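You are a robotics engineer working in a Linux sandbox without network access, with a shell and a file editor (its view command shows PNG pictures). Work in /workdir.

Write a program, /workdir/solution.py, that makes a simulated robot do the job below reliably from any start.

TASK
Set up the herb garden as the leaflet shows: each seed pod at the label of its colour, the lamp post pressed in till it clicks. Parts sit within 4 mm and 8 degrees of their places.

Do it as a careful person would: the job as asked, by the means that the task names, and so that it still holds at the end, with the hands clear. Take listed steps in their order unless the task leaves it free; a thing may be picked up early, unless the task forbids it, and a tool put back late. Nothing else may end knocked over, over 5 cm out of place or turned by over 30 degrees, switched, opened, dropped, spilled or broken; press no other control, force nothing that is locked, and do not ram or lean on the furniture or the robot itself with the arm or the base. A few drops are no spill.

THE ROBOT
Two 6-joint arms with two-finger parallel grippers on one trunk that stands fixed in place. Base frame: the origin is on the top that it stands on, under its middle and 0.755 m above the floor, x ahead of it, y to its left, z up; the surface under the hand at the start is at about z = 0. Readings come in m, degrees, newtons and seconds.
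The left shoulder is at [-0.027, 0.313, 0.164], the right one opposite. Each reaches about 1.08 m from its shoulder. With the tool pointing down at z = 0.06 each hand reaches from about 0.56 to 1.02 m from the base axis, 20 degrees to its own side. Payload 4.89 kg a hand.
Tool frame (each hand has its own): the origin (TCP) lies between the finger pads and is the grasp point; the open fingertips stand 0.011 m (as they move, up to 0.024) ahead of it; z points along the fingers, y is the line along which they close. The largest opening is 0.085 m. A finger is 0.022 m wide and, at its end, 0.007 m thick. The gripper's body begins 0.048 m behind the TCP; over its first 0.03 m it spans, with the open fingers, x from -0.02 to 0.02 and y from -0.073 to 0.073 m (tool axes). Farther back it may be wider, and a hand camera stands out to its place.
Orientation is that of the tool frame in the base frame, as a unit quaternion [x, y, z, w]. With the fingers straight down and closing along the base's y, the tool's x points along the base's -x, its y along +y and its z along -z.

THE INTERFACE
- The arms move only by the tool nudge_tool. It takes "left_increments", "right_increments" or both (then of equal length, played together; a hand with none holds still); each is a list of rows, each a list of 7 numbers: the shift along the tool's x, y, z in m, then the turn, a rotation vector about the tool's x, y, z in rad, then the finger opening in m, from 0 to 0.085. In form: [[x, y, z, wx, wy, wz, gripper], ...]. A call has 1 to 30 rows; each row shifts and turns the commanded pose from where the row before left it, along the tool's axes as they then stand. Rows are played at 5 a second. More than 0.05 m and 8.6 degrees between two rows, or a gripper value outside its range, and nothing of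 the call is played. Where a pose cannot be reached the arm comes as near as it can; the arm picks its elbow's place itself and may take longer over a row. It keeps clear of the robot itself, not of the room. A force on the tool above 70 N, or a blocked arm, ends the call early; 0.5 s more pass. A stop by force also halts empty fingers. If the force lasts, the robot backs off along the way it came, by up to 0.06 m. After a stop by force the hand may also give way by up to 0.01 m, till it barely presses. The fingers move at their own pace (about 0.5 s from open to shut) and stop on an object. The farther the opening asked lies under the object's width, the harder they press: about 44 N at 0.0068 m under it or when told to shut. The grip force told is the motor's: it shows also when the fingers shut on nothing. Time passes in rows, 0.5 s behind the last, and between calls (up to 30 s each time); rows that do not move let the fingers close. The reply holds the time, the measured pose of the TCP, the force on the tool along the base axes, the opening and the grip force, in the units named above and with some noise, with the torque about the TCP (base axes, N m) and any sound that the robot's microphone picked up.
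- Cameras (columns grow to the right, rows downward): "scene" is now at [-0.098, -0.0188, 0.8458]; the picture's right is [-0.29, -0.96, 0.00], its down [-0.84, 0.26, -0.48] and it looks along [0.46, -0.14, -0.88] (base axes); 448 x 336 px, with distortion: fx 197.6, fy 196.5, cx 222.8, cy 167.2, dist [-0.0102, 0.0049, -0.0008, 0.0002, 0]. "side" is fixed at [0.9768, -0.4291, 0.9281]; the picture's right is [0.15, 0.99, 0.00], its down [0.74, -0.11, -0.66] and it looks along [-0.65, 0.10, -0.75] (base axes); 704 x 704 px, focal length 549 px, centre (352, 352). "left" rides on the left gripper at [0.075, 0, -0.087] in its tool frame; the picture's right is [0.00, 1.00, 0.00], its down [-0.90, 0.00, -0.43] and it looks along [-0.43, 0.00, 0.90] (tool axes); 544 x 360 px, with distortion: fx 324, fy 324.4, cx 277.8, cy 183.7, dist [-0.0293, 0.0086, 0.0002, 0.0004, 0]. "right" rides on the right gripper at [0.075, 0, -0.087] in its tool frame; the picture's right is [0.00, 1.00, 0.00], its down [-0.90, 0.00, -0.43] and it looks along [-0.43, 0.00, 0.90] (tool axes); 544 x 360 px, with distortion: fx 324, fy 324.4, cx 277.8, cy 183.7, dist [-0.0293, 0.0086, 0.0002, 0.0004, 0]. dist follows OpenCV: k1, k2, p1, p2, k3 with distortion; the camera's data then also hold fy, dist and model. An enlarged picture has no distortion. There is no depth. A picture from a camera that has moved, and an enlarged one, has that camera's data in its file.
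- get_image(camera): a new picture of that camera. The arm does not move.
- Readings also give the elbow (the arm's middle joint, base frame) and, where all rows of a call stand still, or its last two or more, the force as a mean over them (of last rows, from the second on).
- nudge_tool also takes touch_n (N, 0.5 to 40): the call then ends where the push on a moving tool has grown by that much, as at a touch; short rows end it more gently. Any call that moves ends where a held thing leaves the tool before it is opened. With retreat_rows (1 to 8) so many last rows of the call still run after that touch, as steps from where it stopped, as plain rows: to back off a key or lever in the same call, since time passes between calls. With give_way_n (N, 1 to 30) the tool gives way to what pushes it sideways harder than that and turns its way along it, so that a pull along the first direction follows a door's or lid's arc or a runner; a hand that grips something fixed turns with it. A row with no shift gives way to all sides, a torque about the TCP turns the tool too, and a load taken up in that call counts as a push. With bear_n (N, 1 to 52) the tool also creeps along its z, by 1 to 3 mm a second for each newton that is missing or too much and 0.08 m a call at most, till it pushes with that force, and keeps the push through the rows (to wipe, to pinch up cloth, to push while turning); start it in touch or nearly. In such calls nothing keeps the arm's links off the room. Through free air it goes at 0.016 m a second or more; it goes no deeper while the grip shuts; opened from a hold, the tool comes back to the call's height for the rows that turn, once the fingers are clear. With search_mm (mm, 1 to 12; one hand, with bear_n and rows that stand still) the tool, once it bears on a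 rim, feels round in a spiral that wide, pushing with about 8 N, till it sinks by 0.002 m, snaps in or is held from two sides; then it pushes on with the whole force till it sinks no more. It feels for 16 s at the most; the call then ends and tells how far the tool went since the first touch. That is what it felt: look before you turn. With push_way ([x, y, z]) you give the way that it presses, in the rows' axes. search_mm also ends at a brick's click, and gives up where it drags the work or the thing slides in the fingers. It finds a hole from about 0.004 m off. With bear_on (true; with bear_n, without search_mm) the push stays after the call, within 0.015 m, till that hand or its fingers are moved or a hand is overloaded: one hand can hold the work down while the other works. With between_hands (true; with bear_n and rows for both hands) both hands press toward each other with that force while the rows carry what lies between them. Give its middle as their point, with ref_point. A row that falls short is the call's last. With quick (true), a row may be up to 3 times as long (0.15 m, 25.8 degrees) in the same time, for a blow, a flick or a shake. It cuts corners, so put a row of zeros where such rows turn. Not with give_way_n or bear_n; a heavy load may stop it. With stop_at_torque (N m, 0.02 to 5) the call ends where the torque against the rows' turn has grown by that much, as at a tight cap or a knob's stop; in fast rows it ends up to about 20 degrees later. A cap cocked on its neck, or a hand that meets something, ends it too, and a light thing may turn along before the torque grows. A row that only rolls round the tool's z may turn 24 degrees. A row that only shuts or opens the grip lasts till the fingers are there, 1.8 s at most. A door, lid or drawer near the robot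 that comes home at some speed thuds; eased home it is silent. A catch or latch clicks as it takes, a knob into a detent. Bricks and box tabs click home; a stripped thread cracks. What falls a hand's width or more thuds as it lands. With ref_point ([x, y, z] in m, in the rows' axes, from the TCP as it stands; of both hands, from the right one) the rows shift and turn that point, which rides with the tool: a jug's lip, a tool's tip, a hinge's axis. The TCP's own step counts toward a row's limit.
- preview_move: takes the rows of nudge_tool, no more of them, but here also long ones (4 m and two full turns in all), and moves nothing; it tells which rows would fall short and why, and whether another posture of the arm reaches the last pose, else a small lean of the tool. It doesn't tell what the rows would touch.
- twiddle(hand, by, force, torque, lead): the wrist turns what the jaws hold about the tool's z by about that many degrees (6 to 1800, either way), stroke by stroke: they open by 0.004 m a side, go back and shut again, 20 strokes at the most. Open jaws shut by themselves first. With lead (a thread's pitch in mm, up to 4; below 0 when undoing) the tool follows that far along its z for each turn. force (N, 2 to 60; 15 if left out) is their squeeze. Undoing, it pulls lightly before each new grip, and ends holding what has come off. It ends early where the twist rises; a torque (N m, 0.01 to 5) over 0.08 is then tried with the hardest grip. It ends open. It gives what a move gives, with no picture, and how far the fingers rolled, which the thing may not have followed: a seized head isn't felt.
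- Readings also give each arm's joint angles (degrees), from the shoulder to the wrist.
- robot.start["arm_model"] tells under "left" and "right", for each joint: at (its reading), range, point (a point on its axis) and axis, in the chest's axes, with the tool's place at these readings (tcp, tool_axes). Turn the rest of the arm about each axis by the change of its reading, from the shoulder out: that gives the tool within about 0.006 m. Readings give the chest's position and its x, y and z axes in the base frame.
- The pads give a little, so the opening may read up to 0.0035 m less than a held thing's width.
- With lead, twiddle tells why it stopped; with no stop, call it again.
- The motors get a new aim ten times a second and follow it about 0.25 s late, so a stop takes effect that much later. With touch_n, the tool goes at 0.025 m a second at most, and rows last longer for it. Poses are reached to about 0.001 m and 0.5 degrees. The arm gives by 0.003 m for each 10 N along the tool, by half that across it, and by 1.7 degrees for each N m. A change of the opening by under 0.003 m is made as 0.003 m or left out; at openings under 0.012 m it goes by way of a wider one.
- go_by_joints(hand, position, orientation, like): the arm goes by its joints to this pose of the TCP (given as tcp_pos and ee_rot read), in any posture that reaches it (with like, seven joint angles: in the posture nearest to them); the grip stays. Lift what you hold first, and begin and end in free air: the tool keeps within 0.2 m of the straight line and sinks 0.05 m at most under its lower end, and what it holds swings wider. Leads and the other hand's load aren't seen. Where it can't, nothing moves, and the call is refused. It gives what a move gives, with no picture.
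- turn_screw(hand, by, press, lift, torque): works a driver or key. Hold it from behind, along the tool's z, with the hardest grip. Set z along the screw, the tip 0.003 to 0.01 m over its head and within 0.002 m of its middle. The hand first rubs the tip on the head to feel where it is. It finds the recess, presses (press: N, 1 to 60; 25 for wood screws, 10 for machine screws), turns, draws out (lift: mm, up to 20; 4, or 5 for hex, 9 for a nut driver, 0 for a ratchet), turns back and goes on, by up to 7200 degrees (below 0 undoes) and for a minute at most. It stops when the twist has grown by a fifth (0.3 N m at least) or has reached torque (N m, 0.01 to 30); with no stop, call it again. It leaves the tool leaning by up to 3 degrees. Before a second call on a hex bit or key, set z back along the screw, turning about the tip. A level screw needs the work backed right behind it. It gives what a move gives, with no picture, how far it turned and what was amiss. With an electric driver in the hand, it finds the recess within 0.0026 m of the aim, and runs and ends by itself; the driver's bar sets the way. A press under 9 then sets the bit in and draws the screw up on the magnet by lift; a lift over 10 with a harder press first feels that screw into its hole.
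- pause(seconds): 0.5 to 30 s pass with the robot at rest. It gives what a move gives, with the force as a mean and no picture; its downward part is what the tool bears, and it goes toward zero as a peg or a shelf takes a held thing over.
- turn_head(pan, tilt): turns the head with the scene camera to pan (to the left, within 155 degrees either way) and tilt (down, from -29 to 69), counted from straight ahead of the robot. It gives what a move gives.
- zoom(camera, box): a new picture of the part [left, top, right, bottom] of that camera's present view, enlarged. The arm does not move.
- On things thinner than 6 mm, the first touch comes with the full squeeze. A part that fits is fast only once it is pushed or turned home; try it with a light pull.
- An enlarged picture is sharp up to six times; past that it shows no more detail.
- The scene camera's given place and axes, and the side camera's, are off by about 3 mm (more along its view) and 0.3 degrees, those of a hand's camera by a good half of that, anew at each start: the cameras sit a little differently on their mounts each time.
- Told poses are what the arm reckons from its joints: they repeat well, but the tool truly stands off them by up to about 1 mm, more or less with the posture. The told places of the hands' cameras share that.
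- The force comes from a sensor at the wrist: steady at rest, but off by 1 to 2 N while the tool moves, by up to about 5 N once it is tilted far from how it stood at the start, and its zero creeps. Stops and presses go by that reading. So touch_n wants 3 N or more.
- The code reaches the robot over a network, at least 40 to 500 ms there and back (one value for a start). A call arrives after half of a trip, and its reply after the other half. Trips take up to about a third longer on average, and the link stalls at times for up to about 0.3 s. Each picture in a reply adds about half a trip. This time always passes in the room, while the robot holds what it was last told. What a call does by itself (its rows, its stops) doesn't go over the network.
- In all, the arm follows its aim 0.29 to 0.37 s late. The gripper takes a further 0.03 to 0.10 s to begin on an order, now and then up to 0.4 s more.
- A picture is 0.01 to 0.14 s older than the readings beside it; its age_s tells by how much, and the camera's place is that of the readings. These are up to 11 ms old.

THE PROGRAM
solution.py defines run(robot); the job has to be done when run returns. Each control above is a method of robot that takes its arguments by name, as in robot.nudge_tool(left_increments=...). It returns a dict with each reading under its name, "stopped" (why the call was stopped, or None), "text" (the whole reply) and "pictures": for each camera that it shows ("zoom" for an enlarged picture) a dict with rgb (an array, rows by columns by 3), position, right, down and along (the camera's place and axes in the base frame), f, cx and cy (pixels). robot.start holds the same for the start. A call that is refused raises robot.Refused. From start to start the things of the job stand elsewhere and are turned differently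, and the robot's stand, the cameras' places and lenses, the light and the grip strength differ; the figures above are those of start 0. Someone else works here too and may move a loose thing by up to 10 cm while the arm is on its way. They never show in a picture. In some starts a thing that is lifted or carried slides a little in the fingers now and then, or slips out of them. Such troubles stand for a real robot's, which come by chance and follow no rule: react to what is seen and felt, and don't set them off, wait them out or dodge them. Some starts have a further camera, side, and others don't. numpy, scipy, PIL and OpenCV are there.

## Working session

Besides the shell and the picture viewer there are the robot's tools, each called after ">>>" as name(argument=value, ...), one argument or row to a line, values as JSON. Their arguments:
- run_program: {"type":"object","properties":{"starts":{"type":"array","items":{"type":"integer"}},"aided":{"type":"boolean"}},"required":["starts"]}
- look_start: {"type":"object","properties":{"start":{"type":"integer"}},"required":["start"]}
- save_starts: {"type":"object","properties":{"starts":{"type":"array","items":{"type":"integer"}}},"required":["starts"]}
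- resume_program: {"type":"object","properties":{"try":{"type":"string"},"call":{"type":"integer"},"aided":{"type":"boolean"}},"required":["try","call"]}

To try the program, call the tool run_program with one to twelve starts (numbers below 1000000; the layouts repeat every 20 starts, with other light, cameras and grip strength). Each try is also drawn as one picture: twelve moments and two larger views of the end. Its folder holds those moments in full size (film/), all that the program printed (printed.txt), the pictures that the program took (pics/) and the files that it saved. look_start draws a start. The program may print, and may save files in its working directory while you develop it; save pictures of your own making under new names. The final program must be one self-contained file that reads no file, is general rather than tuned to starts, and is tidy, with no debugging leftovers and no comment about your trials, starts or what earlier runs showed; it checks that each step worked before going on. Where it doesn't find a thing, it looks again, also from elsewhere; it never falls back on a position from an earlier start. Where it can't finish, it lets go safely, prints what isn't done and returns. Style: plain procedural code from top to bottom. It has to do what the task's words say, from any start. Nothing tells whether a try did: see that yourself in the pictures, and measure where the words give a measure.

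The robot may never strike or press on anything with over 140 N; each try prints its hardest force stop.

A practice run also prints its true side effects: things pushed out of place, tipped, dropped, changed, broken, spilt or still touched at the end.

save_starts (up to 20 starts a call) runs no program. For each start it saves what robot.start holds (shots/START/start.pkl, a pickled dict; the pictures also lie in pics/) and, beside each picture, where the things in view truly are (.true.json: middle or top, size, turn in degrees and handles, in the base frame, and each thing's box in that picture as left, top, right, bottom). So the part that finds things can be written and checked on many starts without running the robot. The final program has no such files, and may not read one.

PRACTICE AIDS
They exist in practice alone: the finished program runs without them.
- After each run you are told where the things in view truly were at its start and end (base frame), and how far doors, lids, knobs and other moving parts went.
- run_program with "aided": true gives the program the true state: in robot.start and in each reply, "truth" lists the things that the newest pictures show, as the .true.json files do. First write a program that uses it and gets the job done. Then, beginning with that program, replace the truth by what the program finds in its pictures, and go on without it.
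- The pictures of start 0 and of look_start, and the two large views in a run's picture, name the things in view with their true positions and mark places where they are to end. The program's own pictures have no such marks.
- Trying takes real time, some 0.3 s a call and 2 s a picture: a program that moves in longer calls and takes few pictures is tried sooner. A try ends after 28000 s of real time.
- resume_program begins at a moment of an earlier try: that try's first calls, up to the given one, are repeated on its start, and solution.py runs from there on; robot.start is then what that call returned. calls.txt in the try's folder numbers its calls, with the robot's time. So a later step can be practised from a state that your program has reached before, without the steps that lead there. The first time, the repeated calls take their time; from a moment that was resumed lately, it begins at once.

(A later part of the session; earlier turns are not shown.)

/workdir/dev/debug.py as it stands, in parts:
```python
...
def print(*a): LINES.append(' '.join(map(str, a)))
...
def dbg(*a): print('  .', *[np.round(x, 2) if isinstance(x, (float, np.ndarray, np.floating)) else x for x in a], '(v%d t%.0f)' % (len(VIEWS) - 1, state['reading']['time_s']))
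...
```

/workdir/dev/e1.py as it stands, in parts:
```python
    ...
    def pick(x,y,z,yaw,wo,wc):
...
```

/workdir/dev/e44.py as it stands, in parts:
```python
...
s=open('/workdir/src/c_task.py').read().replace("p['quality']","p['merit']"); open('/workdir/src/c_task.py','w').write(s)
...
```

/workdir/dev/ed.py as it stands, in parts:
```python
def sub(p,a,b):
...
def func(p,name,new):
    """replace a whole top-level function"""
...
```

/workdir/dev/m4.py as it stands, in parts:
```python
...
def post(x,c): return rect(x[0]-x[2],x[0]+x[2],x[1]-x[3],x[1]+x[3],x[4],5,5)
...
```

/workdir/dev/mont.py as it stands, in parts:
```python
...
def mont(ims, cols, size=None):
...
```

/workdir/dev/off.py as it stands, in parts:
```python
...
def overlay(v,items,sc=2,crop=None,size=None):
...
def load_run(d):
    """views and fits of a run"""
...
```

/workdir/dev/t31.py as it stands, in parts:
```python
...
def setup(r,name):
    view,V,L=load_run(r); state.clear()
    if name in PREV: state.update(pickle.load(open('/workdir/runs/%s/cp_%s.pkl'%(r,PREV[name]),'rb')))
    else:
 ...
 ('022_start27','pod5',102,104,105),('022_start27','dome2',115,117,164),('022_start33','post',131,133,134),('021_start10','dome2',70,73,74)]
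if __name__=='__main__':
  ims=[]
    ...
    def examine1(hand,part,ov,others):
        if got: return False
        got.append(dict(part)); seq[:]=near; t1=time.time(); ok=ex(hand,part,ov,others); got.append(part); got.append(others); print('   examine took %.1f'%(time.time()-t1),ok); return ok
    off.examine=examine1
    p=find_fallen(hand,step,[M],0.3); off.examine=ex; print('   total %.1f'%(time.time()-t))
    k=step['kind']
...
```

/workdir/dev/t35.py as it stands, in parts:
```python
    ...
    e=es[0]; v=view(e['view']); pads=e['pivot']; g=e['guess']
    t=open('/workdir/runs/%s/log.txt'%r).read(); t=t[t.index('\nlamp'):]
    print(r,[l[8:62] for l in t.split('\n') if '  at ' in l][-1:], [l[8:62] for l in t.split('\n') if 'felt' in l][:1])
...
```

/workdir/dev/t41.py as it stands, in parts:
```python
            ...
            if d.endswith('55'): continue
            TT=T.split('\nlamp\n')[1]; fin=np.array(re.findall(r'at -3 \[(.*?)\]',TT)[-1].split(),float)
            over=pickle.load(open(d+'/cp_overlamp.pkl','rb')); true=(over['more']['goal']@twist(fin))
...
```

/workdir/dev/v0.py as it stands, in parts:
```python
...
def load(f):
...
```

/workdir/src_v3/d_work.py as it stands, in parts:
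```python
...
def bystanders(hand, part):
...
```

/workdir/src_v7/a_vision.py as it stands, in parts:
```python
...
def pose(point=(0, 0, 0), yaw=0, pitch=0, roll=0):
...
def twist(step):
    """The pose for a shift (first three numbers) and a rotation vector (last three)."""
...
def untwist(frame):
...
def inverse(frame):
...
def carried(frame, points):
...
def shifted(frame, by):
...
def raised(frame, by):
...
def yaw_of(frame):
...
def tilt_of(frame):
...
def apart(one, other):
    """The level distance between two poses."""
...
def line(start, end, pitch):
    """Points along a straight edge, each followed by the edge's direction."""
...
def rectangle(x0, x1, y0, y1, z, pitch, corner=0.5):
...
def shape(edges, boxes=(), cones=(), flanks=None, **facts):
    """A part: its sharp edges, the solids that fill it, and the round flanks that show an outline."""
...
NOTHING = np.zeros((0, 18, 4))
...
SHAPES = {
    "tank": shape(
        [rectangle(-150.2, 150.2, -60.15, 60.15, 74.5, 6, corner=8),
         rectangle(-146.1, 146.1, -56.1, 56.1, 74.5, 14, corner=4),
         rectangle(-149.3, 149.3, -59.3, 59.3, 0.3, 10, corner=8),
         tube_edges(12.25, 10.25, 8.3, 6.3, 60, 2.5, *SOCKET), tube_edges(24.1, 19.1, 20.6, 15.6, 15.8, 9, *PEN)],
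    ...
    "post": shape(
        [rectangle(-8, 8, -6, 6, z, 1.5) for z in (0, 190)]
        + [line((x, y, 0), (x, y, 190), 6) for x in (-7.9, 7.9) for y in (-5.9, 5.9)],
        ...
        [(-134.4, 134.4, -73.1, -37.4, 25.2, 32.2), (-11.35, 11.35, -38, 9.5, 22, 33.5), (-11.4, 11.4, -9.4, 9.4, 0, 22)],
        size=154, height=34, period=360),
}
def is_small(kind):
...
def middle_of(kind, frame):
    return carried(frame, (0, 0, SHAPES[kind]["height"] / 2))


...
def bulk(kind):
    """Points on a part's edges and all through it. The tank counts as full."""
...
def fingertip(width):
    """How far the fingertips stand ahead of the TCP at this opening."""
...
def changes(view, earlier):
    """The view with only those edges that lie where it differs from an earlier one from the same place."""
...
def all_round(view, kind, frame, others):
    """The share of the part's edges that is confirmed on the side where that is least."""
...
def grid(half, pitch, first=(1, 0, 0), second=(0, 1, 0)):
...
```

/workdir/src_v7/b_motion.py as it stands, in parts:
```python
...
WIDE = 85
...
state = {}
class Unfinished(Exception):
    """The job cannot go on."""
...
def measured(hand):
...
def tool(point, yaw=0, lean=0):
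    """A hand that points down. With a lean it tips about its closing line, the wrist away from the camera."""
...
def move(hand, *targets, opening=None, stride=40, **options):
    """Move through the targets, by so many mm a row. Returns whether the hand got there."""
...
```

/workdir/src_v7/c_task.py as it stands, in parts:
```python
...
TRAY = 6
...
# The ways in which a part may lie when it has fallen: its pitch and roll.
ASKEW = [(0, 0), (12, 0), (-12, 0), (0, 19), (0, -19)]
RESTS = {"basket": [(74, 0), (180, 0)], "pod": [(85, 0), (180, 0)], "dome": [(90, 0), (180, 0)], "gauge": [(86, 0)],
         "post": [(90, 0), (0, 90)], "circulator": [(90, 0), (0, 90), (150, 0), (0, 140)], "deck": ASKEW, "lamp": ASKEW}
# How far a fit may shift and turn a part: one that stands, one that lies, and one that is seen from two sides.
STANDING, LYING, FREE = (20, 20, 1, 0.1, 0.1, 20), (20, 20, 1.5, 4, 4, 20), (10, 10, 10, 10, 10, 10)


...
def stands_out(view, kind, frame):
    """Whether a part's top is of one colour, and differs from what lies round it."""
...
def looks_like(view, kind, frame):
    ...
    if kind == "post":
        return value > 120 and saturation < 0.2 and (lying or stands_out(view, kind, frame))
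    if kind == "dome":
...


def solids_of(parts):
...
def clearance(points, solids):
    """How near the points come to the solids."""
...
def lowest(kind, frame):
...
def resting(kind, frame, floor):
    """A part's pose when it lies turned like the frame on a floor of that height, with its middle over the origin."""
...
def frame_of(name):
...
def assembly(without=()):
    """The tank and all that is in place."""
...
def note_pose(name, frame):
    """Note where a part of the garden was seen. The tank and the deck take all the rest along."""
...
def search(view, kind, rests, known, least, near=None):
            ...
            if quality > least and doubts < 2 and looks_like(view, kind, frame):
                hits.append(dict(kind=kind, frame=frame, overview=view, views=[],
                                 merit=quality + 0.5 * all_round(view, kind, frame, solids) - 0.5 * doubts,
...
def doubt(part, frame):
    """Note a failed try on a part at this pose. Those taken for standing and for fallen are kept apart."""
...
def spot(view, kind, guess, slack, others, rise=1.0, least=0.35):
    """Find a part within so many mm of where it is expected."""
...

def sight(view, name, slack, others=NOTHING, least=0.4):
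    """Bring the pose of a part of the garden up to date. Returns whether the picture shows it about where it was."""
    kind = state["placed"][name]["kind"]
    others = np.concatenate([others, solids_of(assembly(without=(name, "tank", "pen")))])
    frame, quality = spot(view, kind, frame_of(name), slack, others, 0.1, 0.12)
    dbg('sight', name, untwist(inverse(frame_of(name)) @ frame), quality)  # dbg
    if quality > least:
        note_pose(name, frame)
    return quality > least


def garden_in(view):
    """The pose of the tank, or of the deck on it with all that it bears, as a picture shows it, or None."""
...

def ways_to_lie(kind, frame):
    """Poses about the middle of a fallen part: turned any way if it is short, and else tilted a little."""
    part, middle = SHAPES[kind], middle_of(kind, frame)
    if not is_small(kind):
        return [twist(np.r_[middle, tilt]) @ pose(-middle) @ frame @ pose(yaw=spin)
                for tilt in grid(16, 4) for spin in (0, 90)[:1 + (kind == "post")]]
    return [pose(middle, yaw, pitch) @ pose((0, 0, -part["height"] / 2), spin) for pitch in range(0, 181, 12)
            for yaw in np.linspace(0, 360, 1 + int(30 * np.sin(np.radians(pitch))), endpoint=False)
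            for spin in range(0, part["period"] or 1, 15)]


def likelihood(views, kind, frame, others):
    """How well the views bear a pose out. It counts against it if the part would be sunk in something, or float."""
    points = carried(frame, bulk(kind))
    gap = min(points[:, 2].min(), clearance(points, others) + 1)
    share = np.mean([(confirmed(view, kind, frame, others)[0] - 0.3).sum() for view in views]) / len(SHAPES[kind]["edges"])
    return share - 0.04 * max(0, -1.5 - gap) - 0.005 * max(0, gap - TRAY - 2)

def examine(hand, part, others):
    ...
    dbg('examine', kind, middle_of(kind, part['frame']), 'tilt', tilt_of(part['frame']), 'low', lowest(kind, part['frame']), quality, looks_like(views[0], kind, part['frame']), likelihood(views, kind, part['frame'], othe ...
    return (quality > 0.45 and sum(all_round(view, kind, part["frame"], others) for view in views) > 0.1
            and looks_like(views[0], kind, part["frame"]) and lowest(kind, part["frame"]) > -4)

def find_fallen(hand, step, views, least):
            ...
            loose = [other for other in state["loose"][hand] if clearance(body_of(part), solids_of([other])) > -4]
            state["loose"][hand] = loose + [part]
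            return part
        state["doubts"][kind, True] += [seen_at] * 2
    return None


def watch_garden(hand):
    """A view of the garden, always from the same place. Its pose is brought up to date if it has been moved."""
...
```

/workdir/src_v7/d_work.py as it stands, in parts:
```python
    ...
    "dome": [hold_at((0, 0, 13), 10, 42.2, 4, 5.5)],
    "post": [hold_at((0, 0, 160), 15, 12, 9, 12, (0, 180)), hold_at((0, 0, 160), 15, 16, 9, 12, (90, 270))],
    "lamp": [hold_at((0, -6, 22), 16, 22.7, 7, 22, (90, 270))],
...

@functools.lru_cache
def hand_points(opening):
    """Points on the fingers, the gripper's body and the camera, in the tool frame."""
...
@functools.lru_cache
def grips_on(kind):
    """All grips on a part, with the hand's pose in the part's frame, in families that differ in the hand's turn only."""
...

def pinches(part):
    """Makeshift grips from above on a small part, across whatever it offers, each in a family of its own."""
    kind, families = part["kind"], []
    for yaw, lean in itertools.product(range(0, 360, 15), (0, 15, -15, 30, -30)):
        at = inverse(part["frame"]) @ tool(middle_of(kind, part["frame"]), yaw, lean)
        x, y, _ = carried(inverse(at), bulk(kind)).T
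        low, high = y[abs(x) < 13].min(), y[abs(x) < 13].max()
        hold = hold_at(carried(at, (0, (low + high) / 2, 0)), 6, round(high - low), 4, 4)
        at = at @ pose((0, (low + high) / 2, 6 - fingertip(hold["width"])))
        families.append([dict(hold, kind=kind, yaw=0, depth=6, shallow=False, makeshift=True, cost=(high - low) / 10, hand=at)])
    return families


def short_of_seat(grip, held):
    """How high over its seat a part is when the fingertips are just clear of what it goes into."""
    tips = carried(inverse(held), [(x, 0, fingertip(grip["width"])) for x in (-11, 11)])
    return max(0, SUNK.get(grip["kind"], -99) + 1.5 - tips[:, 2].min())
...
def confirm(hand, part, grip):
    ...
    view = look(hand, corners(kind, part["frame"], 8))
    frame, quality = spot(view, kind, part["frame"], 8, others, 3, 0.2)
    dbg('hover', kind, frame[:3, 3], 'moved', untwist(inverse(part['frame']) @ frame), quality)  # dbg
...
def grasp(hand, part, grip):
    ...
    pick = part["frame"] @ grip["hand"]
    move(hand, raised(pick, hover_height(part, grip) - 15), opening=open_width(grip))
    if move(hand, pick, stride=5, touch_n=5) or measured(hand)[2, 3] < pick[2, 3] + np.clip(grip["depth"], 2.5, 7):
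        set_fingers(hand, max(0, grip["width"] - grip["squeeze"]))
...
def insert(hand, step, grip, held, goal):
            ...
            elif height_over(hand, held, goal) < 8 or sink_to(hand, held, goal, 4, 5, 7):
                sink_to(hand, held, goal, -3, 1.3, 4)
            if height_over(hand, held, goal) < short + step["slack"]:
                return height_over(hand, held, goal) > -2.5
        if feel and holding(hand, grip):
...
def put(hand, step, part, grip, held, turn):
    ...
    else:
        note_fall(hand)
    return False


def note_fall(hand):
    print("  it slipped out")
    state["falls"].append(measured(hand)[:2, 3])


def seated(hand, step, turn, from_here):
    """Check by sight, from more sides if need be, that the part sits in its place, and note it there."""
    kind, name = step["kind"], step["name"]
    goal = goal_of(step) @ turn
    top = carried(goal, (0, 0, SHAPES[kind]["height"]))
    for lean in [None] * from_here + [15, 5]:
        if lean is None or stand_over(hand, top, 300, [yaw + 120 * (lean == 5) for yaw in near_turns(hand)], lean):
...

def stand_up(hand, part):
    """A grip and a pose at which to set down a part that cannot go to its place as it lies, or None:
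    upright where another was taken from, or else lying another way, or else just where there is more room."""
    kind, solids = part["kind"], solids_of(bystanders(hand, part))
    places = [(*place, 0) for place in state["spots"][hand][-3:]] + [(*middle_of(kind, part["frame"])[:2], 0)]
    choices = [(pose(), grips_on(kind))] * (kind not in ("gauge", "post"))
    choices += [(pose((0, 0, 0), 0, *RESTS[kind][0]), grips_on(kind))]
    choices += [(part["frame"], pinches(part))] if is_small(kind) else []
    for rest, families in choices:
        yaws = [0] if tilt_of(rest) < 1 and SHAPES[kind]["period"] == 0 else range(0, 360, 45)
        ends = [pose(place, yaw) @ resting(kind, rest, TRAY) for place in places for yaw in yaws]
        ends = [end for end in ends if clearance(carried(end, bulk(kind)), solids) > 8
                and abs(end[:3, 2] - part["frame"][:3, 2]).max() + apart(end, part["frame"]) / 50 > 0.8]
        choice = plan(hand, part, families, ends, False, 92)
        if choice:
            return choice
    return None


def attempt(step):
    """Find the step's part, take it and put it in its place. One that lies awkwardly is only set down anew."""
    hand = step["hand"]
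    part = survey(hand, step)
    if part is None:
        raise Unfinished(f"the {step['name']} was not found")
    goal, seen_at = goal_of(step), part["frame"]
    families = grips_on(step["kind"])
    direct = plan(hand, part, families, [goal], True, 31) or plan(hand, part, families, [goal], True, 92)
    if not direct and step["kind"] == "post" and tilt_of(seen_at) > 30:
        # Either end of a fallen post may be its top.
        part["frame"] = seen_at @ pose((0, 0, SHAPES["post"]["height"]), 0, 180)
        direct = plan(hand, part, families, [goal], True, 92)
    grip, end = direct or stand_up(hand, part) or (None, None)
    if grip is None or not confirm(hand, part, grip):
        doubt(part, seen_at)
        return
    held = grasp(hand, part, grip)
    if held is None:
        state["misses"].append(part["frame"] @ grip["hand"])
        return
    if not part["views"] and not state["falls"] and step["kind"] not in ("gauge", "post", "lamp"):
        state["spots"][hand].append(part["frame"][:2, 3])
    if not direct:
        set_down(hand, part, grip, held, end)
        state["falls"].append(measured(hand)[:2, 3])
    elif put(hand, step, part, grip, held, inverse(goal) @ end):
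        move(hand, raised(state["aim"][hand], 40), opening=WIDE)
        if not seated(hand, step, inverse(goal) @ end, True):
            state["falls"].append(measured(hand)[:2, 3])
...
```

```bash
cd /workdir
cd dev; cat > t50.py <<'E'
from off import *
import re
for half in ((8,6),(7.9,5.9),(7.85,5.85),(7.8,5.8)):
    SHAPES['post']['edges']=np.vstack([rectangle(-half[0],half[0],-half[1],half[1],z,1.5) for z in (0,190)]+[line((x, y, 0), (x, y, 190), 6) for x in (-7.9, 7.9) for y in (-5.9, 5.9)])
    Z=[];W=[]
    for d in sorted(glob.glob('/workdir/runs/02[45]*')):
        view,V,L=load_run(d); T=open(d+'/log.txt').read()
        for n,i in enumerate(re.findall(r'hover post.*\(v(\d+)',T)[:2]):
            i=int(i); e=[e for e in L if e['view']==i and e['kind']=='post'][0]
            if tilt_of(e['guess'])>5: continue
            f,q=spot(view(i),'post',e['guess'],8,e['others'],3,0.2)
            (W if n else Z).append((f[2,3],q))
    Z=np.array(Z); print(half,'z %.2f sd %.2f min %.2f q %.2f'%(Z[:,0].mean(),Z[:,0].std(),Z[:,0].min(),Z[:,1].mean()),'table',np.array(W).T)
E
python3 t50.py
```

```text
(8, 6) z 4.50 sd 0.62 min 3.30 q 0.74 table [[-1.57  4.64  4.71 -5.58 -1.36 -5.26]
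 [ 0.56  0.71  0.8   1.    0.92  0.93]]
(7.9, 5.9) z 5.57 sd 0.60 min 4.28 q 0.74 table [[ 0.43  5.91  4.9  -4.39 -1.08 -7.32]
 [ 0.54  0.73  0.79  1.    0.95  0.94]]
(7.85, 5.85) z 6.18 sd 0.53 min 5.07 q 0.74 table [[ 1.1   6.48  5.19 -3.79 -0.76 -6.95]
 [ 0.57  0.71  0.79  1.    0.95  0.94]]
(7.8, 5.8) z 6.63 sd 0.55 min 5.35 q 0.74 table [[ 1.75  6.94  5.1  -3.14 -0.23 -6.57]
 [ 0.56  0.72  0.79  1.    0.95  0.94]]
```

```bash
cd /workdir/dev; cat > p1.py <<'E'
from ed import *
# --- shapes
sub('a','''        [rectangle(-8, 8, -6, 6, z, 1.5) for z in (0, 190)]''','''        [rectangle(-7.85, 7.85, -5.85, 5.85, z, 1.5) for z in (0, 190)]''')
sub('a','''        size=154, height=34, period=360),''','''        size=154, height=34, period=360, middle=(0, -55, 29)),''')
sub('a','''    return carried(frame, (0, 0, SHAPES[kind]["height"] / 2))
''','''    return carried(frame, SHAPES[kind].get("middle", (0, 0, SHAPES[kind]["height"] / 2)))


def length_of(kind, frame):
    """The direction in which a part is longest."""
    return frame[:3, 0 if SHAPES[kind]["size"] > 100 else 2]
''')
# --- finding
sub('c','''ASKEW = [(0, 0), (12, 0), (-12, 0), (0, 19), (0, -19)]
RESTS = {"basket": [(74, 0), (180, 0)], "pod": [(85, 0), (180, 0)], "dome": [(90, 0), (180, 0)], "gauge": [(86, 0)],
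         "post": [(90, 0), (0, 90)], "circulator": [(90, 0), (0, 90), (150, 0), (0, 140)], "deck": ASKEW, "lamp": ASKEW}
''','''RESTS = {"basket": [(74, 0), (180, 0)], "pod": [(85, 0), (180, 0)], "dome": [(90, 0), (180, 0)], "gauge": [(86, 0)],
         "post": [(90, 0), (0, 90), (55, 0)], "circulator": [(90, 0), (0, 90), (150, 0), (0, 140)],
         "deck": [(0, 19), (0, -19), (12, 0), (-12, 0), (0, 45), (0, -45)],
         "lamp": [(0, 65), (0, 19), (0, 180), *itertools.product((-28, 28), (0, -40, -80))]}
''')
func('c','sight','''
def sight(view, name, slack, others=NOTHING, least=0.4):
    """Bring the pose of a part of the garden up to date. Returns whether the picture shows it about where it was."""
    part = state["placed"][name]
    others = np.concatenate([others, solids_of(assembly(without=(name, "tank", "pen")))])
    frame, quality = spot(view, part["kind"], frame_of(name), slack, others, 0.1, 0.12)
    dbg('sight', name, untwist(inverse(frame_of(name)) @ frame), quality)  # dbg
    strayed = name not in ("tank", "deck") and apart(frame, state["tank"] @ part.setdefault("first", part["offset"])) > 6
    if quality > least and not strayed:
        note_pose(name, frame)
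    return quality > least and not strayed
''')
func('c','ways_to_lie','''
def ways_to_lie(kind, frame):
    """Poses about the middle of a fallen part: turned any way, but a long one points about where it seemed to."""
    part, (x, y, z) = SHAPES[kind], length_of(kind, frame)
    if is_small(kind):
        turns = [pose((0, 0, 0), yaw, pitch) @ pose(yaw=spin) for pitch in range(0, 181, 12)
                 for yaw in np.linspace(0, 360, 1 + int(30 * np.sin(np.radians(pitch))), endpoint=False)
                 for spin in range(0, part["period"] or 1, 15)]
    elif abs(z) > 0.95:
        turns = [twist(np.r_[0, 0, 0, tilt]) @ pose(yaw=spin) for tilt in grid(16, 4) for spin in range(0, 180, 15)]
    else:
        yaws = np.degrees(np.arctan2(y, x)) + np.arange(-12, 13, 3)
        turns = [pose((0, 0, 0), yaw + end, pitch, roll) @ pose(pitch=90 * (kind == "post"))
                 for yaw in yaws for end in range(0, part["period"], 180)
                 for pitch in range(-60, 61, 10) for roll in range(0, part["period"], 18)]
    return [pose(middle_of(kind, frame)) @ turn @ pose(-middle_of(kind, pose())) for turn in turns]
''')
sub('c','''            state["loose"][hand] = loose + [part]
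            return part
''','''            state["loose"][hand] = loose + [part]
            if kind == "post" and state["falls"]:
                # Its ends look alike, but only the foot snaps in: the lower end, or the one nearer to where it fell.
                part["frame"] = min(part["frame"], part["frame"] @ pose((0, 0, SHAPES[kind]["height"]), 0, 180),
                                    key=lambda end: np.linalg.norm(end[:2, 3] - state["falls"][-1]) + 2 * end[2, 3])
            return part
''')
# --- grips
func('d','hold_at','''
def hold_at(point, deep, width, play, squeeze, yaws=range(0, 360, 15), least=0):
    """A way to hold a part: where, how far the fingertips reach down past that, the width there, the open fingers'
    play to each side, how far under the width they shut, the turns of the hand, and the least reach that holds."""
    return dict(point=point, deep=deep, width=width, play=play, squeeze=squeeze, yaws=yaws, least=least)
''')
sub('d','''    "post": [hold_at((0, 0, 160), 15, 12, 9, 12, (0, 180)), hold_at((0, 0, 160), 15, 16, 9, 12, (90, 270))],''',
'''    "post": [hold_at((0, 0, z), 15, width, 9, 12, (yaw, yaw + 180), -5) for z in (160, 95) for width, yaw in ((12, 0), (16, 90))],''')
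func('d','grips_on','''
def fits_round(grip):
    """Whether the open hand is clear of the part that it is to grip."""
    return clearance(carried(grip["hand"], hand_points(open_width(grip))), SHAPES[grip["kind"]]["solids"]) > 0.5


@functools.lru_cache
def grips_on(kind):
    """All grips on a part, with the hand's pose in the part's frame, in families that differ in the hand's turn only."""
    families = []
    for (rank, hold), lean in itertools.product(enumerate(HOLDS[kind]), range(-170, 181, 10)):
        sin, cos = abs(np.sin(np.radians(lean))), abs(np.cos(np.radians(lean)))
        full = max(0, hold["deep"] - 11 * sin) / max(cos, 0.4) if abs(lean) < 80 else 7
        for depth in [full] + [depth for depth in (7, 4.5, 2, 0, -2.5, -5) if hold["least"] <= depth < full - 1]:
            family = [dict(hold, kind=kind, yaw=yaw, depth=depth, shallow=depth < full, makeshift=False,
                           cost=2 * rank + 0.4 * (hold["deep"] - full) + full - depth,
                           hand=tool(hold["point"], yaw, lean) @ pose((0, 0, depth - fingertip(hold["width"]))))
                      for yaw in hold["yaws"]]
            families.append(list(filter(fits_round, family)))
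    return families
''')
sub('d','''@functools.lru_cache
def fits_round''','''def fits_round''')
func('d','pinches','''
def pinches(part):
    """Makeshift grips from above on a part, across whatever it offers, each in a family of its own."""
    kind, small, length = part["kind"], is_small(part["kind"]), length_of(part["kind"], part["frame"])
    points = middle_of(kind, part["frame"]) + np.outer([0] if small else [-35, 35], length)
    yaws, grips = np.degrees(np.arctan2(length[1], length[0])) + np.arange(0, 360, 15 if small else 180), []
    for point, yaw, lean in itertools.product(points, yaws, (0, 15, -15, 30, -30)):
        at = inverse(part["frame"]) @ tool(point, yaw, lean)
        x, y, _ = carried(inverse(at), bulk(kind)).T
        low, high = y[abs(x) < 13].min(), y[abs(x) < 13].max()
        if high - low < WIDE - 10:
            hold = hold_at(carried(at, (0, (low + high) / 2, 0)), 6, round(high - low), 4, 4)
            grips.append(dict(hold, kind=kind, yaw=0, depth=6, shallow=False, makeshift=True, cost=(high - low) / 10,
                              hand=at @ pose((0, (low + high) / 2, 6 - fingertip(hold["width"])))))
    return [[grip] for grip in grips if fits_round(grip)]
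''')
sub('d','''spot(view, kind, part["frame"], 8, others, 3, 0.2)''','''spot(view, kind, part["frame"], 8, others, 0.3 if part["views"] else 3, 0.2)''')
sub('d','''    move(hand, raised(pick, hover_height(part, grip) - 15), opening=open_width(grip))
    if move(hand, pick, stride=5, touch_n=5) or''','''    # The last stretch runs along the pads, which need not stand plumb.
    near = shifted(pick, 18 * ((0, 0, 1) - pick[2, 1] * pick[:3, 1]))
    move(hand, raised(near, hover_height(part, grip) - 33), opening=open_width(grip))
    if move(hand, near, pick, stride=5, touch_n=5) or''')
sub('d','''                sink_to(hand, held, goal, -3, 1.3, 4)
            if height_over(hand, held, goal) < short + step["slack"]:
                return height_over(hand, held, goal) > -2.5''','''                sink_to(hand, held, goal, -5, 1.3, 4)
            if height_over(hand, held, goal) < short + step["slack"]:
                return height_over(hand, held, goal) > -3.8''')
sub('d','''    else:
        note_fall(hand)
    return False


def note_fall(hand):
    print("  it slipped out")
    state["falls"].append(measured(hand)[:2, 3])
''','''    else:
        print("  it slipped out")
        note_fall(hand, held)
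    return False


def note_fall(hand, held):
    """Note where a part left the hand without being in its place."""
    state["falls"].append((measured(hand) @ held)[:2, 3])
''')
func('d','stand_up','''
def stand_up(hand, part):
    """A grip and a pose at which to set down a part that cannot go to its place as it lies, or None:
    upright where another was taken from, or else lying another way, or else just where there is more room."""
    kind, solids = part["kind"], solids_of(bystanders(hand, part))
    places = state["spots"][hand][-3:] + [pose(middle_of(kind, part["frame"]) * (1, 1, 0))]
    choices = [(pose(), grips_on(kind))] * (kind != "gauge") + [(pose((0, 0, 0), 0, *RESTS[kind][0]), grips_on(kind))]
    for rest, families in choices + [(part["frame"], pinches(part))]:
        # Only the place that the deck came from has room for a long part.
        yaws = (0, 180) if SHAPES[kind]["size"] > 100 else range(0, 360, 360 if tilt_of(rest) + SHAPES[kind]["period"] < 1 else 45)
        ends = [place @ pose(yaw=yaw - yaw_of(rest)) @ resting(kind, rest, TRAY)
                for place in (places if is_small(kind) else places[-2:-1]) for yaw in yaws]
        ends = [end for end in ends if clearance(carried(end, bulk(kind)), solids) > 8
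                and abs(end[:3, 2] - part["frame"][:3, 2]).max() + apart(end, part["frame"]) / 50 > 0.8]
        choice = plan(hand, part, families, ends, False, 92)
        if choice:
            return choice
    return None
''')
func('d','attempt','''
def attempt(step):
    """Find the step's part, take it and put it in its place. One that lies awkwardly is only set down anew."""
    hand, kind = step["hand"], step["kind"]
    part = survey(hand, step)
    if part is None:
        raise Unfinished(f"the {step['name']} was not found")
    goal, seen_at, direct = goal_of(step), part["frame"], None
    # A tilted hand sees too little of the places for the post and the lamp.
    for limit in (22,) if kind in ("post", "lamp") else (31, 92):
        direct = direct or plan(hand, part, grips_on(kind), [goal], True, limit)
    grip, end = direct or stand_up(hand, part) or (None, None)
    if grip is None or not confirm(hand, part, grip):
        doubt(part, seen_at)
        return
    held = grasp(hand, part, grip)
    if held is None:
        state["misses"].append(part["frame"] @ grip["hand"])
        return
    if not part["views"] and not state["falls"] and kind not in ("gauge", "post", "lamp"):
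        state["spots"][hand].append(raised(part["frame"], -part["frame"][2, 3]))
    if not direct:
        set_down(hand, part, grip, held, end)
        note_fall(hand, held)
    elif put(hand, step, part, grip, held, inverse(goal) @ end):
        move(hand, raised(state["aim"][hand], 40), opening=WIDE)
        if not seated(hand, step, inverse(goal) @ end, True):
            note_fall(hand, held)
''')
E
python3 p1.py && cd .. && ./build.sh && grep -n "lru_cache" -A1 src/d_work.py
```

```text
30:@functools.lru_cache
31-def hand_points(opening):
--
42:@functools.lru_cache
43-def grips_on(kind):
```

```bash
cd /workdir; grep -h "plan lamp\|plan post" runs/021_*/log.txt runs/024_*/log.txt | sed 's/.*plan \([a-z]*\).*tilts \([0-9.]*\) \([0-9.]*\).*/\1 \2 \3/' | awk '{printf "%s %.0f %.0f\n",$1,$2,$3}' | sort | uniq -c; for s in 60 66 78; do echo $s; awk '/^lamp/{p=1} p' runs/025_start$s/log.txt | awk '/SABOTAGE/{p=1} p' | grep -E "seen|fallen|examine" | cut -c1-140 | head -4; done; for s in 60 61 62 63 64 66 70 75 79; do echo $s; awk '/^post/{p=1} /^lamp/{p=0} p' runs/025_start$s/log.txt | awk '/SABOTAGE/{p=1} p' | grep -E "SABOT|seen|examine|plan post" | cut -c1-130 | head -4; done; nproc
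```

```text
     12 lamp 0 0
      6 lamp 10 10
     18 post 0 0
60
  . seen (v161 t1310)
  . fallen (421,13,66)13/0.57 (v161 t1310)
  . examine lamp [420.28 -20.41  40.11] tilt 0.68 low 22.97 0.27 True -0.01 round 0.0 0.0 (v163 t1353)
  . seen (v164 t1365)
66
  . seen (v134 t935)
  . fallen (425,-69,102)2/0.50 (v134 t935)
  . examine lamp [408.73 -80.11  55.58] tilt 17.47 low 33.56 0.28 False -0.01 round 0.05 0.0 (v136 t972)
  . seen (v137 t983)
78
  . seen lam(345,58)0.75 (v154 t1289)
  . fallen (344,55,22)19/1.35 (v154 t1289)
  . examine lamp [343.88  56.27  26.34] tilt 16.41 low 6.98 0.94 True 0.36 round 0.74 0.46 (v156 t1328)
  . seen lam(345,58)0.71 (v165 t1361)
60
  SABOTAGE 14 [ 424.  -111.6  245.5]
  . seen lam(375,88)1.41 (v112 t964)
  . examine post [ 429.58 -110.08   94.92] tilt 2.1 low -0.24 0.63 True 0.17 round 0.0 0.0 (v114 t1004)
  . examine post [ 379.84 -126.71   33.21] tilt 82.37 low 14.56 0.14 True -0.06 round 0.0 0.0 (v116 t1015)
61
  SABOTAGE 8 [398.   11.  234.4]
  . seen lam(375,87)1.41 (v112 t808)
  . examine post [359.36 -32.88   5.43] tilt 90.21 low -1.08 0.6 True 0.22 round 0.08 0.0 (v114 t842)
  . examine post [359.37 -32.68   4.66] tilt 89.68 low -2.03 0.85 True 0.36 round 0.45 0.65 (v116 t852)
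62
  SABOTAGE 5 [487.5  16.7 233.3]
  . seen lam(376,88)1.41 (v125 t845)
  . examine post [533.2  -73.4    8.77] tilt 89.79 low 0.39 0.7 True 0.27 round 0.0 0.0 (v127 t885)
  . examine post [532.69 -73.93   7.03] tilt 89.44 low -2.14 0.8 False 0.35 round 0.43 0.3 (v129 t893)
63
  SABOTAGE 16 [ 415.8 -101.3  246. ]
  . seen lam(367,107)1.42 (v114 t806)
  . examine post [283.18 -83.43  28.05] tilt 96.67 low 10.72 0.27 True 0.02 round 0.0 0.0 (v116 t848)
  . examine post [488.16   7.2   14.88] tilt 93.6 low 0.9 0.25 False -0.04 round 0.0 0.0 (v118 t856)
64
  SABOTAGE 16 [353.2 -15.3 258.4]
  . seen lam(376,88)1.41 pos(353,15)0.44 (v114 t850)
  . examine post [365.12  -8.42  93.57] tilt 0.2 low -1.46 0.79 True 0.23 round 0.08 0.43 (v116 t892)
  . plan post at [364.8   -8.32  -1.43] cost -9.65 depth 15.0 tilts 0.2 0.0 turns -26.65 -44.93 refused 0 (v116 t892)
66
  SABOTAGE 16 [380.  -69.8 258. ]
  . seen lam(376,88)1.41 (v111 t803)
  . examine post [390.63 -57.62  93.98] tilt 0.38 low -1.08 0.72 True 0.2 round 0.0 0.31 (v113 t845)
  . plan post at [390.09 -57.29  -1.02] cost -12.37 depth 15.0 tilts 0.38 0.0 turns -109.64 -125.51 refused 0 (v113 t845)
70
  SABOTAGE 18 [440.4 -66.1 297.1]
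  . seen lam(374,87)1.41 (v112 t791)
  . examine post [ 523.62 -114.43    5.2 ] tilt 89.87 low -1.59 0.74 True 0.31 round 0.66 0.0 (v114 t828)
  . seen lam(374,88)1.38 (v116 t842)
75
  SABOTAGE 24 [ 360.6 -140.8  297.3]
  . seen lam(326,87)0.97 (v111 t789)
  . examine post [ 330.33 -235.82    5.83] tilt 89.33 low -1.34 0.79 True 0.41 round 0.08 0.3 (v113 t830)
  . seen lam(325,87)0.99 (v115 t845)
79
  SABOTAGE 5 [478.2  42.2 233.5]
  . seen lam(370,109)1.41 (v120 t870)
  . examine post [491.38 -36.9   16.27] tilt 85.0 low -0.11 0.85 True 0.39 round 0.0 0.0 (v122 t907)
  . examine post [491.4  -35.13  12.98] tilt 87.92 low 1.38 0.96 True 0.48 round 0.62 0.59 (v124 t916)
2
```

```bash
cd /workdir/dev; cat > t51.py <<'E'
from off import *
import off,re
seq=[]
off.stand_over=lambda *a,**k: True
off.look=lambda *a,**k: seq.pop(0)
off.near_turns=lambda *a,**k:[0]
off.reachable=lambda *a,**k: True
def setup(r,name):
    view,V,L=load_run(r); state.clear(); T=open('/workdir/runs/%s/log.txt'%r).read()
    prev=STEPS[[s['name'] for s in STEPS].index(name)-1]['name'].replace(' ','')
    state.update(pickle.load(open('/workdir/runs/%s/cp_%s.pkl'%(r,prev),'rb')))
    T=T.split('\n'+name+'\n')[1]; before,after=T.split('SABOTAGE',1)
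    a=int(re.findall(r'seen.*\(v(\d+)',before)[0]); b=int(re.findall(r'seen.*\(v(\d+)',after)[0]); c=int(re.findall(r'examine.*\(v(\d+)',after)[0])
    state['falls']=[np.array(re.findall(r'\[(.*?)\]',after)[0].split()[:2],float)]
    state['doubts']=collections.defaultdict(list); state['misses']=[]
    state['loose']=dict(left=[p for p in state['loose']['left'] if p['kind']=='lamp' and name!='lamp'],right=[])
    state['spots']['left']=[pose((*p,0)) if p.shape==(2,) else p for p in state['spots']['left']]
    return view,[s for s in STEPS if s['name']==name][0],a,b,c
if __name__=='__main__':
  ims=[]; name=sys.argv[1]
  for n in sys.argv[2:]:
    r='025_start'+n if '_' not in n else n; view,step,a,b,c=setup(r,name); hand='left'; t=time.time(); print(r,name,a,b,c,'fall',state['falls'])
    M=[changes(view(b-1),view(a-1)),changes(view(b),view(a))]; near=[view(c-1),view(c)]; got=[]
    ex=off.examine
    def examine1(hand,part,others):
        if got: return False
        got.append(dict(part)); seq[:]=near; t1=time.time(); ok=ex(hand,part,others); got.append(part); got.append(others); print('   examine took %.1f'%(time.time()-t1),ok); return ok
    off.examine=examine1
    p=find_fallen(hand,step,M,0.3); off.examine=ex; print('   total %.1f'%(time.time()-t))
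    k=step['kind']
    if p:
        print('   origin',p['frame'][:3,3]); t=time.time()
        if not plan(hand,p,grips_on(k),[goal_of(step)],True,22): c=stand_up(hand,p); print('   stand_up',c and (c[0]['point'],c[0]['makeshift'],untwist(c[1])),'%.0f s'%(time.time()-t))
    if got:
        ims.append(overlay(got[0]['overview']|dict(rgb=np.uint8(got[0]['overview']['smooth'])),[(k,got[0]['frame'],'%s %s'%(n,name))],sc=2,crop=60,size=300))
        for v in near:
            try: ims.append(overlay(v,[(k,got[1]['frame'],'',got[2])],sc=2,crop=60,size=300))
            except Exception as e: ims.append(np.zeros((300,300,3),np.uint8))
  ims=[cv2.copyMakeBorder(i,0,300-i.shape[0],0,300-i.shape[1],0) for i in ims]
  cv2.imwrite('/workdir/tmp/a_%s.png'%name,mont(ims,6))
E
python3 - <<'E'
from ed import *
sub('c','''    return (quality > 0.45 and sum(all_round(view, kind, part["frame"], others) for view in views) > 0.1
            and looks_like(views[0], kind, part["frame"]) and lowest(kind, part["frame"]) > -4)''',
'''    whole = sum(all_round(view, kind, part["frame"], others) for view in views) > 0.1 or (kind == "post" and quality > 0.6)
    return quality > 0.45 and whole and looks_like(views[0], kind, part["frame"]) and lowest(kind, part["frame"]) > -4''')
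sub('c','''        return value > 120 and saturation < 0.2 and (lying or stands_out(view, kind, frame))''','''        return value > 110 and saturation < 0.28 and (lying or stands_out(view, kind, frame))''')
E
export OMP_NUM_THREADS=1 OPENBLAS_NUM_THREADS=1; (timeout 560 python3 t51.py lamp 60 66 64 63 78 > ../tmp/l.txt 2>&1 &) ; timeout 560 python3 t51.py post 60 61 62 63 70 75 79 > ../tmp/p.txt 2>&1; sleep 5; cut -c1-200 ../tmp/l.txt ../tmp/p.txt
```

```text
025_start60 post 109 112 114 fall [array([ 424. , -111.6])]
  . fallen (471,-80,64)55/0.59 (459,-87,106)54/0.52 (410,-115,98)0/0.48 (491,-70,88)89/0.47 (494,-66,64)55/0.46 (471,-80,106)52/0.46 (390,-126,11)90/0.43 (391,-125,11)90/0.43
  . examine post [454.17 -92.04  99.03] tilt 20.56 low 6.82 0.26 True -0.03 round 0.02 0.0
   examine took 5.0 False
   total 32.7
025_start61 post 109 112 114 fall [array([398.,  11.])]
  . fallen (360,-32,8)89/1.28 (360,-32,8)91/1.27 (364,-52,90)92/0.84 (376,-27,9)93/0.82 (357,7,106)61/0.79 (411,-15,9)93/0.75 (366,-6,64)65/0.75 (384,-45,90)93/0.73
  . examine post [359.39 -32.98   5.44] tilt 90.27 low -1.11 0.62 True 0.24 round 0.0 0.0
   examine took 4.5 True
   total 28.9
   origin [449.13  -1.82   5.89]
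  . no plan 0 22 0
  . no plan 0 92 0
  . no plan 0 92 0
  . no plan 0 92 0
   stand_up None 1 s
025_start62 post 111 125 127 fall [array([487.5,  16.7])]
  . fallen (535,-79,9)96/0.76 (520,-66,51)95/0.71 (514,-61,53)90/0.59 (514,-73,53)90/0.57 (504,-72,90)90/0.57 (529,-73,11)89/0.51 (504,-23,106)58/0.49 (519,-52,90)91/0.49
  . examine post [533.06 -74.37   8.52] tilt 89.98 low 0.58 0.71 True 0.28 round 0.11 0.0
   examine took 4.3 True
   total 35.3
   origin [542.16  20.19   8.56]
  . no plan 0 22 0
  . plan post at [542.16  20.19   8.56] cost 0.78 depth 7 tilts 0.13 90.0 turns 124.08 52.87 refused 0
   stand_up ((0, 0, 160), False, array([375.14, 231.05,   6.  ,   0.  ,   0.  ,  90.  ])) 1 s
025_start63 post 111 114 116 fall [array([ 415.8, -101.3])]
  . fallen (461,-73,106)55/0.50 (457,-1,90)97/0.50 (469,3,53)97/0.49 (464,-71,64)56/0.49 (452,-78,143)55/0.46 (484,9,11)97/0.45 (369,-121,53)90/0.41 (493,-43,64)55/0.40
  . examine post [440.79 -86.89  81.45] tilt 58.18 low 23.42 0.34 True 0.03 round 0.0 0.0
   examine took 4.4 False
   total 37.6
025_start70 post 109 112 114 fall [array([440.4, -66.1])]
  . fallen (500,-107,53)92/0.68 (500,-107,53)90/0.65 (527,-69,11)92/0.64 (522,-135,10)90/0.62 (521,-109,9)85/0.61 (480,-110,106)49/0.55 (502,-87,50)88/0.55 (504,-72,64)47/0.55
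  . examine post [ 522.54 -126.48    5.47] tilt 89.99 low -0.83 0.65 True 0.28 round 0.0 0.0
   examine took 4.2 True
   total 34.9
   origin [530.25 -31.79   5.49]
  . no plan 0 22 0
  . plan post at [530.25 -31.79   5.49] cost 5.46 depth 4.5 tilts 2.84 90.0 turns 129.06 52.41 refused 0
   stand_up ((0, 0, 160), False, array([373.83, 230.56,   6.  ,   0.  ,   0.  ,   0.  ])) 1 s
025_start75 post 108 111 113 fall [array([ 360.6, -140.8])]
  . fallen (331,-236,8)87/1.27 (331,-236,8)93/1.25 (331,-217,64)56/0.78 (319,-215,106)58/0.77 (351,-218,8)92/0.74 (309,-237,64)51/0.74 (321,-225,64)56/0.71 (309,-228,90)88/0.70
  . examine post [ 330.42 -235.8     6.11] tilt 89.29 low -1.02 0.8 True 0.36 round 0.09 0.32
   examine took 3.8 True
   total 34.0
   origin [ 401.13 -172.37    7.29]
  . no plan 0 22 0
  . plan post at [ 401.13 -172.37    7.29] cost 20.92 depth -2.5 tilts 30.71 60.0 turns 113.68 30.18 refused 0
   stand_up ((0, 0, 160), False, array([324.62, 230.4 ,   6.  ,   0.  ,   0.  , -45.  ])) 1 s
025_start79 post 117 120 122 fall [array([478.2,  42.2])]
  . fallen (494,-43,11)88/0.90 (493,-62,11)89/0.86 (493,-88,11)89/0.84 (494,-37,11)90/0.80 (486,-29,51)98/0.80 (482,-96,53)92/0.80 (496,-37,9)96/0.74 (484,20,52)89/0.72
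  . examine post [491.32 -36.59  16.14] tilt 84.92 low -0.29 0.83 True 0.37 round 0.0 0.2
   examine took 3.9 True
   total 23.3
   origin [490.72  58.04  24.55]
  . no plan 0 22 0
  . plan post at [490.72  58.04  24.55] cost 1.13 depth 7 tilts 5.27 90.0 turns 130.6 48.86 refused 0
   stand_up ((0, 0, 160), False, array([368.31, 251.91,   6.  ,   0.  ,   0.  ,  90.  ])) 1 s
```

```bash
cd /workdir/dev; sleep 200; cut -c1-200 ../tmp/l.txt; pgrep -f t51
```

```text
025_start60 lamp 151 161 163 fall [array([ 391.7, -103. ])]
  . fallen (393,-90,77)52/1.04
  . examine lamp [393.35 -90.51  75.11] tilt 51.45 low 6.16 0.97 True 0.27 round 0.61 0.83
   examine took 11.5 True
   total 66.6
   origin [ 400.38 -120.11   20.89]
  . no plan 0 22 0
  . plan lamp at [ 400.38 -120.11   20.89] cost 21.25 depth 2 tilts 35.86 20.0 turns 12.77 -87.42 refused 0
   stand_up ((0, -6, 22), False, array([375.16, 175.18,   6.  ,   0.  ,   0.  , 180.  ])) 0 s
025_start66 lamp 125 134 136 fall [array([358.1, -74.3])]
  . fallen (439,-17,79)87/0.82
  . examine lamp [440.47 -25.67  66.29] tilt 85.04 low -0.55 0.59 True 0.13 round 0.0 0.17
   examine took 12.3 True
   total 64.8
   origin [410.8  -21.36  11.81]
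  . no plan 0 22 0
  . no plan 0 92 0
  . no plan 0 92 0
  . plan lamp at [410.8  -21.36  11.81] cost -10.34 depth 6 tilts 0.0 0.0 turns -102.49 10.48 refused 0
   stand_up (array([-35.  , -55.03,  28.68]), True, array([393.84, 207.99,  18.36, -83.98, -14.92, -13.61])) 0 s
025_start64 lamp 128 138 140 fall [array([354.4,  32.1])]
  . fallen (407,45,73)33/1.38
  . examine lamp [406.6   45.85  69.47] tilt 32.24 low 10.51 0.96 True 0.29 round 0.86 0.64
   examine took 11.6 True
   total 68.2
   origin [370.02  24.32  24.03]
  . no plan 0 22 0
  . plan lamp at [370.02  24.32  24.03] cost -7.03 depth 13.02 tilts 22.36 20.0 turns 32.17 93.05 refused 0
   stand_up ((0, -6, 22), False, array([375.09, 176.41,   6.  ,   0.  ,   0.  , 180.  ])) 0 s
025_start63 lamp 135 144 146 fall [array([ 385.2, -141. ])]
  . fallen (133,-142,49)160/1.23
  . examine lamp [ 114.75 -142.28    7.44] tilt 177.47 low 0.02 0.86 True 0.31 round 0.84 0.36
   examine took 10.8 True
   total 51.7
   origin [  58.66 -146.16   33.99]
  . no plan 0 22 0
  . no plan 0 92 0
  . plan lamp at [  58.66 -146.16   33.99] cost 11.04 depth 2 tilts 52.53 65.0 turns -79.36 -133.0 refused 0
   stand_up ((0, -6, 22), False, array([359.46, 299.02,  61.6 ,  65.  ,   0.  ,   0.  ])) 0 s
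025_start78 lamp 145 154 156 fall [array([342.7,  60.1])]
  . fallen (388,90,16)19/1.37
  . examine lamp [387.46  91.7   22.48] tilt 16.42 low 6.99 0.94 True 0.36 round 0.88 0.75
   examine took 10.9 True
   total 53.0
   origin [340.64  52.72  10.04]
  . plan lamp at [340.64  52.72  10.04] cost -9.4 depth 16.0 tilts 16.42 0.06 turns 64.53 -131.59 refused 0
```

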